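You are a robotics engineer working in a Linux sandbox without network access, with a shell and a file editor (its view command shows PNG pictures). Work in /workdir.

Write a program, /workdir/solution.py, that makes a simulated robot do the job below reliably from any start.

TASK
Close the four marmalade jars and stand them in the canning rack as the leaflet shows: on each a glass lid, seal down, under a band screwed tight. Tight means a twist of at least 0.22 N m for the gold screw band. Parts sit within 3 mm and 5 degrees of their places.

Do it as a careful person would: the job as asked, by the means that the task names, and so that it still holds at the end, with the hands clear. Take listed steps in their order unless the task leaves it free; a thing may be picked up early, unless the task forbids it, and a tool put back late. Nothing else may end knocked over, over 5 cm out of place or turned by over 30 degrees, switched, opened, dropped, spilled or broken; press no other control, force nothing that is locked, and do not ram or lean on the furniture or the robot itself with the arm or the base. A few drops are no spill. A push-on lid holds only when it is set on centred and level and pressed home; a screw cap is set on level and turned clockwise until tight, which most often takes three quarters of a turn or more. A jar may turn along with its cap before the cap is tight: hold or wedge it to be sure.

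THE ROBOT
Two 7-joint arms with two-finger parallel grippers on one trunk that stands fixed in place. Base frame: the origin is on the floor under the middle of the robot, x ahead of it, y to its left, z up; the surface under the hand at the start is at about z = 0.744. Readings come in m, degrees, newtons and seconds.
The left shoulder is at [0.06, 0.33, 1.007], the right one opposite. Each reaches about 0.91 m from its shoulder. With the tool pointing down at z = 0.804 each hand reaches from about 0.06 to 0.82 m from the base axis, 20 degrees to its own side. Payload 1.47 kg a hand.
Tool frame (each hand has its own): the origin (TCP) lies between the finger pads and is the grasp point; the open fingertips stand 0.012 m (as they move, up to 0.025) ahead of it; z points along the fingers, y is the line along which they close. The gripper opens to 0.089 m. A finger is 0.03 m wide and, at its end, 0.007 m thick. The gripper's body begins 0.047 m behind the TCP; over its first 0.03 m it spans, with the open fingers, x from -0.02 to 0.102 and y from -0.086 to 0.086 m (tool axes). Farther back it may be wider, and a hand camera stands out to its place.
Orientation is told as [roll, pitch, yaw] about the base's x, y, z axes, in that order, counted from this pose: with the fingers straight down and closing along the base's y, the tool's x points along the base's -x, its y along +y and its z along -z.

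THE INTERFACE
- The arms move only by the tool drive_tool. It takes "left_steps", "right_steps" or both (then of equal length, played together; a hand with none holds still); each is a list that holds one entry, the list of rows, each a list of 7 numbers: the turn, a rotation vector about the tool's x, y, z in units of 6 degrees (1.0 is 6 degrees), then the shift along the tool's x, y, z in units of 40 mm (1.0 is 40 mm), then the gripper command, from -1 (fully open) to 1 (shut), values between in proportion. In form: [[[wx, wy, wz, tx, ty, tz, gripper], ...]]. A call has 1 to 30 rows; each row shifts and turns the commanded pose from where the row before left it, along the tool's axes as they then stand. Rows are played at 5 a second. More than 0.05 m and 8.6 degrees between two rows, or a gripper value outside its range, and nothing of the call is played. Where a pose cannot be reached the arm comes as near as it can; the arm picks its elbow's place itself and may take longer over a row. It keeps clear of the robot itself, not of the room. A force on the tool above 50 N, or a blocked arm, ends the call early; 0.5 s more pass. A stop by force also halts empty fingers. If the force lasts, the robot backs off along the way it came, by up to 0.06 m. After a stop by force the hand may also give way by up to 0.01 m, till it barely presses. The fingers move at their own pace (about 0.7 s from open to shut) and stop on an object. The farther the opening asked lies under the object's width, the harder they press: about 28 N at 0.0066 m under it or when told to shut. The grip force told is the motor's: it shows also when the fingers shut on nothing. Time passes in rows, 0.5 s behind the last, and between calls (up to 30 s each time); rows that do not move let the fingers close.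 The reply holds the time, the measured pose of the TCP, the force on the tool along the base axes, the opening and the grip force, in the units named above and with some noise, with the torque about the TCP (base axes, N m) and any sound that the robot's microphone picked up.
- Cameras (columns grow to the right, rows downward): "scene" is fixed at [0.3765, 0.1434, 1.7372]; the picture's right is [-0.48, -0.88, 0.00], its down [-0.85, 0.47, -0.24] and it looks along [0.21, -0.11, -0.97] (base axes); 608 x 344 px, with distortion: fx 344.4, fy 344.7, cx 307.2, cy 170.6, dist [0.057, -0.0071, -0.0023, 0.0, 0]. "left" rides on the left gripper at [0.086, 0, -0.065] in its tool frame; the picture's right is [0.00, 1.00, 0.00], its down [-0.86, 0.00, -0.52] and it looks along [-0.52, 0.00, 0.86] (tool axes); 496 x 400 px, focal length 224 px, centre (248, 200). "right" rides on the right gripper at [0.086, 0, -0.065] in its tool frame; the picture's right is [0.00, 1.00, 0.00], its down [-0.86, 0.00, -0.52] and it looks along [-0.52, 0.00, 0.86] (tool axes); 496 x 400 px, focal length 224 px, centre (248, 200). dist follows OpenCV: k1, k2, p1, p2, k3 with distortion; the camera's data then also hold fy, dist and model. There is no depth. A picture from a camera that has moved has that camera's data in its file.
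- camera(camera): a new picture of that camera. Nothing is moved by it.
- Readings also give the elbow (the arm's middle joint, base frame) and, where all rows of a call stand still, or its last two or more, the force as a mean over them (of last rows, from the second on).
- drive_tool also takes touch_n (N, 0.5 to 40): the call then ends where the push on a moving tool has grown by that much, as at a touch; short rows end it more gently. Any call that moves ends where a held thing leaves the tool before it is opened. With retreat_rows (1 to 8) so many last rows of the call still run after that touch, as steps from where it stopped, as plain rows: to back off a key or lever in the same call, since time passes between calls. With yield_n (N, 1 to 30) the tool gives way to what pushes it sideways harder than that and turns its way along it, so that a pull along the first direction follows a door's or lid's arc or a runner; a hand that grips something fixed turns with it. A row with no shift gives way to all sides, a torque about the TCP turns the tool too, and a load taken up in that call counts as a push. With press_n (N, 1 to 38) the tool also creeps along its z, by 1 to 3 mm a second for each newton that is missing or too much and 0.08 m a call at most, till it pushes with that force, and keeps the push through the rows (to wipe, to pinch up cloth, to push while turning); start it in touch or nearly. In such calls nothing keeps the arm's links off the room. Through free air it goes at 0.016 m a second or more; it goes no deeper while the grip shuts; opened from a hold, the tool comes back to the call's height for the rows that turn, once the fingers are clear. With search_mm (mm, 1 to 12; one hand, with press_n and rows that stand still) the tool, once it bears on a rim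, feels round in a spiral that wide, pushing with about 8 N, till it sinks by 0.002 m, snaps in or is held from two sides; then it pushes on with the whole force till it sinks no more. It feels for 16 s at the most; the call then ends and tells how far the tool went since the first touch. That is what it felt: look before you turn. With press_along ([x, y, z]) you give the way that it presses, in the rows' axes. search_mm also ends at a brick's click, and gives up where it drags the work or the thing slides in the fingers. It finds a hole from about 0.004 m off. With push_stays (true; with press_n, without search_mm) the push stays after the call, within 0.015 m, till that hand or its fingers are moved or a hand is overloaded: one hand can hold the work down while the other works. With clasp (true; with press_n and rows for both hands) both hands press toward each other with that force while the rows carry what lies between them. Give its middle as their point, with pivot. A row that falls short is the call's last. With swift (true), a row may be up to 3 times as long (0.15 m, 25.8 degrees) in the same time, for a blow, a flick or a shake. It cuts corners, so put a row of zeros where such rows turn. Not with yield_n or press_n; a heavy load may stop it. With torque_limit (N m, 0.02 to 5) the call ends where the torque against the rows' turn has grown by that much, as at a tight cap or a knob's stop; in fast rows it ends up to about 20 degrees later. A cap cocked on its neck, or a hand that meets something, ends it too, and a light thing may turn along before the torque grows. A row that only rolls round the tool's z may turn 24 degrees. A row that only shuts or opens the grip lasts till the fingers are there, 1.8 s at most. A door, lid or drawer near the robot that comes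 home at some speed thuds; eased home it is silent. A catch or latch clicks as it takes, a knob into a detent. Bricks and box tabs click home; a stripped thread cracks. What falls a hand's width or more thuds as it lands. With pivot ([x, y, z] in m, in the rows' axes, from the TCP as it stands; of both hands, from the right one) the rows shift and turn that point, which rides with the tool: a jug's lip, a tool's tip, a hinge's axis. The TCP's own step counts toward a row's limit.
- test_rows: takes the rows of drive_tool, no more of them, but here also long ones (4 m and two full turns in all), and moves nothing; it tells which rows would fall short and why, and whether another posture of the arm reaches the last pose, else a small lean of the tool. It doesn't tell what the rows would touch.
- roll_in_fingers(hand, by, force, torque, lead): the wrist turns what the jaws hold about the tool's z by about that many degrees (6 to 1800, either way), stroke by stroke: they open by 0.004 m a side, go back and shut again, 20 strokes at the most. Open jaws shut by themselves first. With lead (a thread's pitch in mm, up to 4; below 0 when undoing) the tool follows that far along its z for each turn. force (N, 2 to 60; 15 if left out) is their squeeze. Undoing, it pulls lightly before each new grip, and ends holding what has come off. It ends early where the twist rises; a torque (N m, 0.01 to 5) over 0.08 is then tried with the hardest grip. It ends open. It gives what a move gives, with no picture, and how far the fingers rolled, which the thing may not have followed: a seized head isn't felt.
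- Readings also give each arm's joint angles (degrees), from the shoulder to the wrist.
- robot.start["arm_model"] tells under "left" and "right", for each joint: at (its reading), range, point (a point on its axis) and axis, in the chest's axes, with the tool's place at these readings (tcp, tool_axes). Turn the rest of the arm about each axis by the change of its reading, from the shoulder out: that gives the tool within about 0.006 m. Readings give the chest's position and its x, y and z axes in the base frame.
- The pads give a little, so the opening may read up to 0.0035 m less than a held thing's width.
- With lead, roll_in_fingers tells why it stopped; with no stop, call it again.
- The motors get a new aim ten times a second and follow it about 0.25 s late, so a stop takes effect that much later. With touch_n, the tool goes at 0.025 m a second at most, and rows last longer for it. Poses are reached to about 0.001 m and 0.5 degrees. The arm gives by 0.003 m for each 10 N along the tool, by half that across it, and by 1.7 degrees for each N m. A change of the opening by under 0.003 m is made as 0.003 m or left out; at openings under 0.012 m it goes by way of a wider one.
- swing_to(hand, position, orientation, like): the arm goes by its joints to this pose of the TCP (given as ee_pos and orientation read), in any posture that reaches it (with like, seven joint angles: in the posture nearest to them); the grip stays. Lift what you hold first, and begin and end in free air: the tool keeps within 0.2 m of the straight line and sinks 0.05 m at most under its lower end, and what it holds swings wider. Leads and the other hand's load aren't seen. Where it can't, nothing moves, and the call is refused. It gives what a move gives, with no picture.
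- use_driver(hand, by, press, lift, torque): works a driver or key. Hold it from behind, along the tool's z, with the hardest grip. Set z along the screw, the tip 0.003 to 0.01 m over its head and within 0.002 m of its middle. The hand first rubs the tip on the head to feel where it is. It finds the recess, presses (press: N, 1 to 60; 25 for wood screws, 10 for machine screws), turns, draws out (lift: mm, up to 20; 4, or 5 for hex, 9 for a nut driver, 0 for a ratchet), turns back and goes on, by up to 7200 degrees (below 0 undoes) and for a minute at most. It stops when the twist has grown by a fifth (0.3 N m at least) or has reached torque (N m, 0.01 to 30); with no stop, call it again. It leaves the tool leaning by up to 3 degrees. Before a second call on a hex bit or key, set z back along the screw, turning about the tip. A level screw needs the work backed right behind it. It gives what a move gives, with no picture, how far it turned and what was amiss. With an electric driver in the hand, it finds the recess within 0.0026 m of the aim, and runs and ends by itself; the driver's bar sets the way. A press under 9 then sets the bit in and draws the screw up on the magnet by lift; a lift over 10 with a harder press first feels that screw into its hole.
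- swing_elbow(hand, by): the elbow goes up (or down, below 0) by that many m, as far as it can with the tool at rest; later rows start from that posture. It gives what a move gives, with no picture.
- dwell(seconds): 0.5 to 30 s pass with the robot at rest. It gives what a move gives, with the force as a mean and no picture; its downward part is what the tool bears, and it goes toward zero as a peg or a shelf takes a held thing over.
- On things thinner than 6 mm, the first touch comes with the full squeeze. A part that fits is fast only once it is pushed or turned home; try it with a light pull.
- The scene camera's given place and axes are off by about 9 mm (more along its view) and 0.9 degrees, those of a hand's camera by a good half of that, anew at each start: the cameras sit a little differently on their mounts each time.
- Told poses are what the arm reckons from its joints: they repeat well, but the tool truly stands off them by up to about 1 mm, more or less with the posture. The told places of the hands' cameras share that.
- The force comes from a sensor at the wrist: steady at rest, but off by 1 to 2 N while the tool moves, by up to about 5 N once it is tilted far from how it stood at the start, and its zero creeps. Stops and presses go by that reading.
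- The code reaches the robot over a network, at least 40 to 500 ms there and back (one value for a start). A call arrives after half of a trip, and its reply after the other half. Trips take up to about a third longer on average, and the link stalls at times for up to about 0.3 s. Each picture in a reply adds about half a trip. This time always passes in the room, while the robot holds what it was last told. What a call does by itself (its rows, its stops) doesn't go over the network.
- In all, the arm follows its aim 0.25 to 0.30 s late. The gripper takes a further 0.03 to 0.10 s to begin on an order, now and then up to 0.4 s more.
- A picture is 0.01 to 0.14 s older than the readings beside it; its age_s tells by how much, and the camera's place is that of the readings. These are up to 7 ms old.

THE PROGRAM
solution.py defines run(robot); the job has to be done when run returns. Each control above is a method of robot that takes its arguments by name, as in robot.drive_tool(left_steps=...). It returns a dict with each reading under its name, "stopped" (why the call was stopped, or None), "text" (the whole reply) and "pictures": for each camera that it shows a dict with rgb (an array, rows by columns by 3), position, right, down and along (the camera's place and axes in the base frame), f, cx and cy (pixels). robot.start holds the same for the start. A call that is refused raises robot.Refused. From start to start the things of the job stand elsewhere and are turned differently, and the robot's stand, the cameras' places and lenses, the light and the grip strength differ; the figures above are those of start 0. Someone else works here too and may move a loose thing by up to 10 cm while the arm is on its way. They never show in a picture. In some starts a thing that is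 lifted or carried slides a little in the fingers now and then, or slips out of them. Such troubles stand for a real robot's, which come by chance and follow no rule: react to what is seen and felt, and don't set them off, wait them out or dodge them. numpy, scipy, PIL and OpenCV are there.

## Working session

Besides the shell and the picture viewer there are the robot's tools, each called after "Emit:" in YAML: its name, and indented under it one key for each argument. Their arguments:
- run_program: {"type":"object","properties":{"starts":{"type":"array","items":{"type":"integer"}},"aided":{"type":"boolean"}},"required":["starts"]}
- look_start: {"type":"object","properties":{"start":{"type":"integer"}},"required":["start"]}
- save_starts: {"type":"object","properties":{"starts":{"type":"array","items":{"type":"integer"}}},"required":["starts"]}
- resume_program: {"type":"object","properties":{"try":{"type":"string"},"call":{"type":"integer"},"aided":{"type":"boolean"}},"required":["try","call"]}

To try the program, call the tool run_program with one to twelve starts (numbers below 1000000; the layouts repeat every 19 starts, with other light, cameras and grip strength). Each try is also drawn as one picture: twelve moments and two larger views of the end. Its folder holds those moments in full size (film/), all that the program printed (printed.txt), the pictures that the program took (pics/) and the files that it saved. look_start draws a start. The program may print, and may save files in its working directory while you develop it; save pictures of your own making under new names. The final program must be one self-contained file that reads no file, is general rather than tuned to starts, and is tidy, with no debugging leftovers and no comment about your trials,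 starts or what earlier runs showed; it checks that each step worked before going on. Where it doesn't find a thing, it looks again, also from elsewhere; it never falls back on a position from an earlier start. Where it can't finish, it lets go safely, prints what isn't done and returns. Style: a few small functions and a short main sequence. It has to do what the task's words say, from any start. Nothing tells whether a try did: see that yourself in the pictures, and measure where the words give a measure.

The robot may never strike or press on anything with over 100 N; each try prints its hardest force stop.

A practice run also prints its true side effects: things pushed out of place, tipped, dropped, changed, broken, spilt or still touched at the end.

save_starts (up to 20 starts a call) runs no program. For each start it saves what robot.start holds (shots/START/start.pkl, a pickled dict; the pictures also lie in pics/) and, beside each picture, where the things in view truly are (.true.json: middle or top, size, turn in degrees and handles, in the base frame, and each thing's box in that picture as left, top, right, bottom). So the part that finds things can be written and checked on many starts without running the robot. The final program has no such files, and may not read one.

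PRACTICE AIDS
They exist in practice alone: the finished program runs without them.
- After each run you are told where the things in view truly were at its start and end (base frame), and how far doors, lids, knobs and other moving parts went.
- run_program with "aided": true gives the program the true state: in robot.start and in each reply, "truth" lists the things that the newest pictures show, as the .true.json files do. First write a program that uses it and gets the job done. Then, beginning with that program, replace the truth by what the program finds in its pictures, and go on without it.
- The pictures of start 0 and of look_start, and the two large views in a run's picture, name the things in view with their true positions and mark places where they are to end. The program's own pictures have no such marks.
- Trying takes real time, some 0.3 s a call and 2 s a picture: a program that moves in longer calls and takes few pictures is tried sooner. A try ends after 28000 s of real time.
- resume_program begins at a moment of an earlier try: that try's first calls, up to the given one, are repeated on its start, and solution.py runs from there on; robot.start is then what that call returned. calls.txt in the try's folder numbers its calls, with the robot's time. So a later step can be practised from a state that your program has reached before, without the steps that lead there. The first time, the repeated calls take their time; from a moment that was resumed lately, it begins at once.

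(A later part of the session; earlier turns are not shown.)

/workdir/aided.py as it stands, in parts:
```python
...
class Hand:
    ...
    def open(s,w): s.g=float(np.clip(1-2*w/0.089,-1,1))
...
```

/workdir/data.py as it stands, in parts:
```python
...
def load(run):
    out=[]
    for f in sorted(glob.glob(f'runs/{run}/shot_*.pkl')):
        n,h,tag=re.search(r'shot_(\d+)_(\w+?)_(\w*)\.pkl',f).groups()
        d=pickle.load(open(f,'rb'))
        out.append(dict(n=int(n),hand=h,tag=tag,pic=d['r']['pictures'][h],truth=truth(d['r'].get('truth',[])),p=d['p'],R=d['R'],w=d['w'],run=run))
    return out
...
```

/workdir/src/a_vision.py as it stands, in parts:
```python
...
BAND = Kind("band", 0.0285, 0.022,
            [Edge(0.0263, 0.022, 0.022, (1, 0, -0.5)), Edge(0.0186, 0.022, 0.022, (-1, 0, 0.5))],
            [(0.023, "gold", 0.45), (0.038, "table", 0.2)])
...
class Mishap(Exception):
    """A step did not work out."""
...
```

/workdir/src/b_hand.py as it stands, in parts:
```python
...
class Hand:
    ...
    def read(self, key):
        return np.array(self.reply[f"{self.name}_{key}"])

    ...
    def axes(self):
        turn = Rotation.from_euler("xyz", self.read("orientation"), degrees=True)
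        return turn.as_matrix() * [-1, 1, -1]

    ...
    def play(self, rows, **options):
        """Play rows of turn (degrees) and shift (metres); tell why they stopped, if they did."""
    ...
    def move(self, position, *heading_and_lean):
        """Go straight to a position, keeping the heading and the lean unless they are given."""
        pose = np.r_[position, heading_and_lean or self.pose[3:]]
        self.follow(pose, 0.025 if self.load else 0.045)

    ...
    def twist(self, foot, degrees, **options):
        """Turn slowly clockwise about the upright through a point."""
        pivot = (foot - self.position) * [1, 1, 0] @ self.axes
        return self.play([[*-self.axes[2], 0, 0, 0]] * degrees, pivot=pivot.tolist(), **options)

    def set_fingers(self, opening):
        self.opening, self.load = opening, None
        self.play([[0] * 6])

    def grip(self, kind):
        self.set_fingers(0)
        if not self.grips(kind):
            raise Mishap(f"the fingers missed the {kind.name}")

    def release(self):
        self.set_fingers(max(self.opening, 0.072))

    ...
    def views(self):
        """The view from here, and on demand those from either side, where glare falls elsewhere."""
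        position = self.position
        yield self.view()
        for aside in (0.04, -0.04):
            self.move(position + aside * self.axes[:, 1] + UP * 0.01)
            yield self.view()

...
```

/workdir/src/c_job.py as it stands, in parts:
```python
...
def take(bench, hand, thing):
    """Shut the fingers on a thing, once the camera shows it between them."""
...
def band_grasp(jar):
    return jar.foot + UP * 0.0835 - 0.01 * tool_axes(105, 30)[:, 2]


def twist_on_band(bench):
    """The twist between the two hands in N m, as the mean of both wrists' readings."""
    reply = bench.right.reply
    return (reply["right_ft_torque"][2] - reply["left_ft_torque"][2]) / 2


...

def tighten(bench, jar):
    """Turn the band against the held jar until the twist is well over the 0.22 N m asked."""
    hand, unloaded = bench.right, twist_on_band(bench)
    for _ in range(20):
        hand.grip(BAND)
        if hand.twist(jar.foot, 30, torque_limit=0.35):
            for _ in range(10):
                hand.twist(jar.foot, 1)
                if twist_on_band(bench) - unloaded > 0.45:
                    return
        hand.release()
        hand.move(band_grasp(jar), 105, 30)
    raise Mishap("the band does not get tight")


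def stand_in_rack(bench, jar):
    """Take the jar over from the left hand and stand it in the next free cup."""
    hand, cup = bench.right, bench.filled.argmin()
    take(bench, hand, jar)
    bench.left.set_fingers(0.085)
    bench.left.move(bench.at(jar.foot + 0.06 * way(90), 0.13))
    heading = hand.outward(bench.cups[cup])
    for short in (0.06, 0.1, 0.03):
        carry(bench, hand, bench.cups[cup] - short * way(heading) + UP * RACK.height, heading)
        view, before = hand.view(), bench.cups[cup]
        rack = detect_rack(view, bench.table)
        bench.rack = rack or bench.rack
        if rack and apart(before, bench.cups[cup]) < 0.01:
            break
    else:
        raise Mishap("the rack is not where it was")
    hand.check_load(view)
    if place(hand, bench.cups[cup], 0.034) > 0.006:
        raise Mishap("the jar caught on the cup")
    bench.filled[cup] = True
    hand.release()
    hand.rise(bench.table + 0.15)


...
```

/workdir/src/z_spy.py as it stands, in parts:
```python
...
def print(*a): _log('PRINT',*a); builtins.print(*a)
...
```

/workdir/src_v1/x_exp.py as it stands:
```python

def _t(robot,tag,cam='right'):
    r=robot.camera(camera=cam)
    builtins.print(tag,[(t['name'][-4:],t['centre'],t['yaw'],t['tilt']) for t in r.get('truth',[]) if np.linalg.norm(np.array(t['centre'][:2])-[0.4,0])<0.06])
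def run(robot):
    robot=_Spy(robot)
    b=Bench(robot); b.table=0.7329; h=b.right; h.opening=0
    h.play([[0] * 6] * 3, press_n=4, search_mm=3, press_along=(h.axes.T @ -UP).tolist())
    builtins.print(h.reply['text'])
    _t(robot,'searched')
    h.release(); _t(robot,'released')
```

Emit:
resume_program:
  try: "019_start15"
  call: 495
  aided: true

```text
start 15: the program ran to its end; ended at 1112 s after 224 calls; force stops 0; side effects: yd band2 is still touched; yd marmalade4 is still touched; picture: runs/024_start15/film.png
truly, at the start (base frame, m): canning rack middle [0.74, -0.055, 0.766], turned -88.0 degrees; marmalade jar middle [0.775, 0.22, 0.778], turned -98.0 degrees; glass jar lid middle [0.572, -0.033, 0.745], turned -105.0 degrees; marmalade jar middle [0.8, 0.127, 0.778], turned -93.0 degrees; glass jar lid middle [0.707, 0.111, 0.745], turned -74.0 degrees; marmalade jar middle [0.82, -0.226, 0.778], turned -71.0 degrees; glass jar lid middle [0.584, 0.148, 0.745], turned -103.0 degrees; marmalade jar middle [0.863, -0.36, 0.778], turned -44.0 degrees; glass jar lid middle [0.651, 0.232, 0.745], turned -85.0 degrees; gold screw band middle [0.569, -0.119, 0.749], turned -93.0 degrees; gold screw band middle [0.723, -0.236, 0.749], turned -92.0 degrees; gold screw band middle [0.603, -0.285, 0.749], turned -54.0 degrees; gold screw band middle [0.587, -0.198, 0.749], turned -85.0 degrees
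truly, at the end (base frame, m): canning rack middle [0.74, -0.055, 0.766], turned -88.0 degrees; marmalade jar middle [0.789, -0.1, 0.782], turned 82.0 degrees; glass jar lid middle [0.693, -0.01, 0.824], turned 65.0 degrees; marmalade jar middle [0.785, -0.007, 0.782], turned 131.0 degrees; glass jar lid middle [0.789, -0.1, 0.824], turned 142.0 degrees; marmalade jar middle [0.693, -0.01, 0.782], turned -173.0 degrees; glass jar lid middle [0.785, -0.007, 0.824], turned 120.0 degrees; marmalade jar middle [0.431, 0.001, 0.778], turned -126.0 degrees; glass jar lid middle [0.431, 0.002, 0.82], turned 141.0 degrees; gold screw band middle [0.693, -0.01, 0.822], turned -14.0 degrees; gold screw band middle [0.431, 0.002, 0.818], turned 45.0 degrees; gold screw band middle [0.789, -0.1, 0.822], turned 64.0 degrees; gold screw band middle [0.785, -0.007, 0.822], turned 43.0 degrees
first 97.0 -0.13 -0.11 -0.06 -0.05 -0.04 -0.03 91.0
prog 0.46 98.0 98.0 | -0.26 -0.29 -0.17 -0.11 -0.03 -0.03 -0.03 91.0
prog 0.48 99.0 98.0 | -0.21 -0.16 -0.12 -0.08 -0.01 0.04 0.01 0.01 91.0
prog 0.5 99.0 99.0 | -0.14 -0.33 -0.16 -0.12 -0.08 -0.05 -0.02 -0.03 -0.03 90.0
prog 0.47 98.0 98.0 | -0.32 -0.29 -0.16 -0.11 -0.04 -0.04 -0.03 -0.03 0.00 -0.03 88.0
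slow 0.06 0.07 0.02 0.00 0.04 0.07 0.15 0.19 0.25 0.38 0.38 0.47 0.32 0.41 0.40 0.38 0.44 0.54 99.0
  back 99.0 -0.38 -0.42 -0.28 -0.14 -0.11 -0.06 -0.03 -0.03 91.0
strip -0.01 0.03 0.06 0.04 0.12 96.0 [-0.06, 0.05, 0.15] 10.5
strip 0.20 0.32 0.41 0.43 0.57 99.0 [-0.17, 0.09, 0.58] 6.0
strip 0.53 0.29 0.23 0.33 0.30 99.0 [-0.12, 0.19, 0.32] 0.8
strip 0.32 0.37 0.45 0.45 0.61 99.0 [0.01, 0.02, 0.62] -3.7
strip 0.72 0.82 0.81 0.92 0.98 100.0 [-0.01, 0.05, 1.01] -7.9
strip 1.04 1.03 1.08 1.08 0.89 101.0 [0.01, -0.1, 0.9] -13.4
  back 101.0 -0.20 -0.47 -0.61 -0.33 -0.24 -0.30 -0.34 -0.31 -0.31 -0.43 -0.51 -0.63 -0.71 -0.76 -0.56 -0.34 96.0
```

```bash
cd /workdir && grep "^l .*survey.hover.move" runs/017_start11/log.txt | sed -E 's/ F .* ey / ey /' | cut -c1-170; python3 - <<'E'
import json,glob
o=[]
for i in range(19):
    t=json.load(open(f'/workdir/shots/{i}/pics/000_scene.true.json'))['things']
    o.append((i,[x['centre'][:2] for x in t if x['name']=='canning rack']))
print(o)
E
```

```text
l 555.2 fetch_jar.survey.hover.move [0.4447, 0.1191, 0.9669] [-0.1, 29.8, 151.3] ey 0.37 [31, -23, -3, 152, -3, 21, 2]  
l 569.9 fetch_jar.survey.hover.move [0.6795, 0.2532, 0.9676] [0.0, 29.8, 172.9] ey 0.31 [17, 12, -10, 114, 5, 24, -4]  
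l 585.6 fetch_jar.survey.hover.move [0.4598, 0.3477, 0.9671] [-0.3, 29.8, -177.5] ey 0.36 [8, -32, -12, 158, -14, 25, 10]  
l 599.5 fetch_jar.survey.hover.move [0.3109, 0.0792, 0.9665] [-0.4, 30.2, 134.8] ey 0.44 [43, -45, 2, 166, 3, 29, -2]  
l 615.1 fetch_jar.survey.hover.move [0.5825, 0.0938, 0.9674] [0.0, 29.8, 155.8] ey 0.3 [28, 3, -3, 125, 0, 22, 0]  
l 631.8 fetch_jar.survey.hover.move [0.761, 0.3484, 0.9653] [0.2, 29.7, -178.5] ey 0.31 [8, 27, -12, 93, 10, 31, -6]  
l 647.5 fetch_jar.survey.hover.move [0.3022, 0.2615, 0.9666] [0.1, 29.8, 164.0] ey 0.44 [22, -84, -6, 178, -9, 56, 6]  
[(0, [[0.706, -0.036]]), (1, [[0.709, -0.073]]), (2, [[0.691, 0.004]]), (3, [[0.683, -0.048]]), (4, [[0.654, -0.016]]), (5, [[0.674, -0.013]]), (6, [[0.71, -0.045]]), (7, [[0.697, -0.007]]), (8, [[0.713, -0.091]]), (9, [[0.69, 0.023]]), (10, [[0.665, -0.023]]), (11, [[0.694, -0.012]]), (12, [[0.682, 0.009]]), (13, [[0.697, -0.041]]), (14, [[0.724, -0.065]]), (15, [[0.74, -0.055]]), (16, [[0.68, -0.015]]), (17, [[0.656, -0.007]]), (18, [[0.728, -0.102]])]
```

```bash
cd /workdir && python3 - <<'E'
s=open('src/c_job.py').read()
old=s[s.index('def tighten'):s.index('    bench.left.set_fingers(0.085)')]
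new='''def tighten(bench, jar):
    """Turn the band against the held jar until the twist is well over the 0.22 N m asked.
    The twist is jerky, so it has to be far over that, or to stay up for several degrees."""
    hand, unloaded, twists = bench.right, twist_on_band(bench), []
    for _ in range(25):
        take(bench, hand, jar)
        if hand.twist(jar.foot, 25, torque_limit=0.35):
            for _ in range(15):
                hand.twist(jar.foot, 1)
                twists.append(twist_on_band(bench) - unloaded)
                if twists[-1] > 0.75 or sum(twist > 0.35 for twist in twists) >= 8:
                    return
        hand.release()
        hand.move(band_grasp(jar), 105, 30)
    raise Mishap("the band does not get tight")


def stand_in_rack(bench, jar):
    """Take the jar over from the left hand and stand it in the next free cup."""
    hand, cup = bench.right, bench.filled.argmin()
'''
s=s.replace(old,new)
open('src/c_job.py','w').write(s)
s=open('src/b_hand.py').read().replace('(0.04, -0.04)','(0.055, -0.055)')
open('src/b_hand.py','w').write(s)
E
cp src/x_exp.py src/x_twist.py
cat > src/x_loose.py <<'E'

_tighten=tighten
def tighten(b,jar):
    R=b.right; u=twist_on_band(b); _tighten(b,jar); t=twist_on_band(b)-u; T=[]
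    R.release(); R.move(band_grasp(jar),105,30); R.grip(BAND)
    for i in range(6):
        R.play([[*R.axes[2],0,0,0]],pivot=((jar.foot-R.position)*[1,1,0]@R.axes).tolist()); T.append(f'{twist_on_band(b)-u:.2f}')
    builtins.print(round(t,2),*T)
    R.release(); R.move(band_grasp(jar),105,30); _tighten(b,jar)
E
./mk z_spy x_loose
```

```text
(no output)
```

Emit:
run_program:
  starts: [8,18,4]
  aided: true

```text
start 8: the program ran to its end; ended at 1799 s after 1111 calls; force stops 0; side effects: none; picture: runs/025_start8/film.png
truly, at the start (base frame, m): canning rack middle [0.713, -0.091, 0.763], turned -83.0 degrees; marmalade jar middle [0.781, 0.169, 0.775], turned -72.0 degrees; glass jar lid middle [0.5, -0.064, 0.742], turned -67.0 degrees; marmalade jar middle [0.694, 0.103, 0.775], turned -96.0 degrees; glass jar lid middle [0.607, 0.064, 0.742], turned -87.0 degrees; marmalade jar middle [0.786, -0.271, 0.775], turned -69.0 degrees; glass jar lid middle [0.537, 0.027, 0.742], turned -97.0 degrees; marmalade jar middle [0.755, -0.423, 0.775], turned -83.0 degrees; glass jar lid middle [0.497, 0.13, 0.742], turned -104.0 degrees; gold screw band middle [0.543, -0.136, 0.746], turned -83.0 degrees; gold screw band middle [0.704, -0.272, 0.746], turned -79.0 degrees; gold screw band middle [0.628, -0.394, 0.746], turned -91.0 degrees; gold screw band middle [0.458, -0.183, 0.746], turned -95.0 degrees
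truly, at the end (base frame, m): canning rack middle [0.714, -0.091, 0.763], turned -83.0 degrees; marmalade jar middle [0.767, -0.131, 0.779], turned 125.0 degrees; glass jar lid middle [0.755, -0.038, 0.821], turned 164.0 degrees; marmalade jar middle [0.756, -0.039, 0.779], turned 110.0 degrees; glass jar lid middle [0.673, -0.142, 0.821], turned 142.0 degrees; marmalade jar middle [0.662, -0.049, 0.779], turned -133.0 degrees; glass jar lid middle [0.767, -0.131, 0.821], turned 131.0 degrees; marmalade jar middle [0.673, -0.143, 0.779], turned -171.0 degrees; glass jar lid middle [0.663, -0.048, 0.821], turned 158.0 degrees; gold screw band middle [0.767, -0.131, 0.819], turned 1.0 degrees; gold screw band middle [0.662, -0.049, 0.819], turned 83.0 degrees; gold screw band middle [0.673, -0.143, 0.819], turned 31.0 degrees; gold screw band middle [0.756, -0.039, 0.819], turned 38.0 degrees
0.79 -0.16 -0.59 -0.40 -0.06 -0.10 -0.01
close_next_jar: the jar caught on the cup
0.85 -0.21 -0.49 -0.65 -0.40 -0.24 -0.14
0.53 -0.29 -0.58 -0.36 -0.08 -0.02 -0.03
close_next_jar: the jar caught on the cup
0.86 -0.20 -0.53 -0.64 -0.41 -0.21 -0.17
close_next_jar: the fingers missed the band
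close_next_jar: the right hand did not get where it was sent
close_next_jar: the left hand did not get where it was sent
close_next_jar: the left hand did not get where it was sent
close_next_jar: the left hand did not get where it was sent
0.39 -0.15 -0.43 -0.55 -0.24 -0.05 0.00
0.84 -0.24 -0.52 -0.50 -0.29 -0.06 -0.05
All four jars are closed and stand in the rack.

start 18: the program ran to its end; ended at 1047 s after 645 calls; force stops 0; side effects: none; picture: runs/025_start18/film.png
truly, at the start (base frame, m): canning rack middle [0.728, -0.102, 0.772], turned -99.0 degrees; marmalade jar middle [0.865, 0.177, 0.784], turned -121.0 degrees; glass jar lid middle [0.525, -0.047, 0.751], turned -106.0 degrees; marmalade jar middle [0.737, 0.116, 0.784], turned -127.0 degrees; glass jar lid middle [0.644, 0.094, 0.751], turned -99.0 degrees; marmalade jar middle [0.795, -0.299, 0.784], turned -72.0 degrees; glass jar lid middle [0.506, 0.034, 0.751], turned -73.0 degrees; marmalade jar middle [0.794, -0.413, 0.784], turned -75.0 degrees; glass jar lid middle [0.573, 0.152, 0.751], turned -72.0 degrees; gold screw band middle [0.522, -0.141, 0.755], turned -72.0 degrees; gold screw band middle [0.646, -0.27, 0.755], turned -94.0 degrees; gold screw band middle [0.559, -0.322, 0.755], turned -106.0 degrees; gold screw band middle [0.498, -0.229, 0.755], turned -75.0 degrees
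truly, at the end (base frame, m): canning rack middle [0.729, -0.101, 0.772], turned -99.0 degrees; marmalade jar middle [0.691, -0.047, 0.788], turned 75.0 degrees; glass jar lid middle [0.783, -0.062, 0.83], turned 101.0 degrees; marmalade jar middle [0.783, -0.062, 0.788], turned 61.0 degrees; glass jar lid middle [0.677, -0.141, 0.83], turned 117.0 degrees; marmalade jar middle [0.769, -0.154, 0.788], turned 156.0 degrees; glass jar lid middle [0.769, -0.154, 0.83], turned 136.0 degrees; marmalade jar middle [0.677, -0.141, 0.788], turned -176.0 degrees; glass jar lid middle [0.69, -0.047, 0.83], turned 161.0 degrees; gold screw band middle [0.783, -0.062, 0.828], turned 39.0 degrees; gold screw band middle [0.691, -0.047, 0.828], turned 38.0 degrees; gold screw band middle [0.677, -0.141, 0.828], turned 14.0 degrees; gold screw band middle [0.769, -0.154, 0.828], turned 29.0 degrees
0.46 -0.14 -0.23 -0.24 -0.23 -0.21 -0.40
0.84 -0.22 -0.47 -0.61 -0.35 -0.04 0.01
0.78 -0.12 -0.55 -0.55 -0.27 -0.07 -0.02
0.54 -0.33 -0.56 -0.33 -0.05 -0.02 -0.04
All four jars are closed and stand in the rack.

start 4: the program ran to its end; ended at 1037 s after 605 calls; force stops 0; side effects: none; picture: runs/025_start4/film.png
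truly, at the start (base frame, m): canning rack middle [0.654, -0.016, 0.769], turned -92.0 degrees; marmalade jar middle [0.753, 0.262, 0.782], turned -125.0 degrees; glass jar lid middle [0.497, 0.009, 0.749], turned -72.0 degrees; marmalade jar middle [0.754, 0.175, 0.782], turned -86.0 degrees; glass jar lid middle [0.635, 0.148, 0.749], turned -90.0 degrees; marmalade jar middle [0.708, -0.214, 0.782], turned -91.0 degrees; glass jar lid middle [0.473, 0.112, 0.749], turned -111.0 degrees; marmalade jar middle [0.775, -0.339, 0.782], turned -49.0 degrees; glass jar lid middle [0.526, 0.234, 0.749], turned -117.0 degrees; gold screw band middle [0.451, -0.071, 0.753], turned -98.0 degrees; gold screw band middle [0.596, -0.202, 0.753], turned -85.0 degrees; gold screw band middle [0.616, -0.353, 0.753], turned -68.0 degrees; gold screw band middle [0.493, -0.186, 0.753], turned -66.0 degrees
truly, at the end (base frame, m): canning rack middle [0.654, -0.016, 0.769], turned -92.0 degrees; marmalade jar middle [0.608, 0.033, 0.786], turned 57.0 degrees; glass jar lid middle [0.606, -0.06, 0.828], turned -124.0 degrees; marmalade jar middle [0.7, -0.065, 0.786], turned 152.0 degrees; glass jar lid middle [0.609, 0.034, 0.828], turned 139.0 degrees; marmalade jar middle [0.701, 0.029, 0.786], turned 164.0 degrees; glass jar lid middle [0.7, 0.029, 0.828], turned 103.0 degrees; marmalade jar middle [0.606, -0.06, 0.786], turned -132.0 degrees; glass jar lid middle [0.7, -0.065, 0.828], turned 108.0 degrees; gold screw band middle [0.701, 0.029, 0.826], turned 24.0 degrees; gold screw band middle [0.608, 0.033, 0.826], turned 50.0 degrees; gold screw band middle [0.606, -0.06, 0.826], turned 72.0 degrees; gold screw band middle [0.7, -0.065, 0.826], turned 68.0 degrees
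0.63 -0.24 -0.27 -0.26 -0.21 -0.13 -0.21
0.77 -0.29 -0.41 -0.44 -0.41 -0.42 -0.41
0.41 -0.20 -0.43 -0.38 -0.39 -0.41 -0.42
0.76 -0.34 -0.43 -0.45 -0.45 -0.44 -0.42
All four jars are closed and stand in the rack.
```

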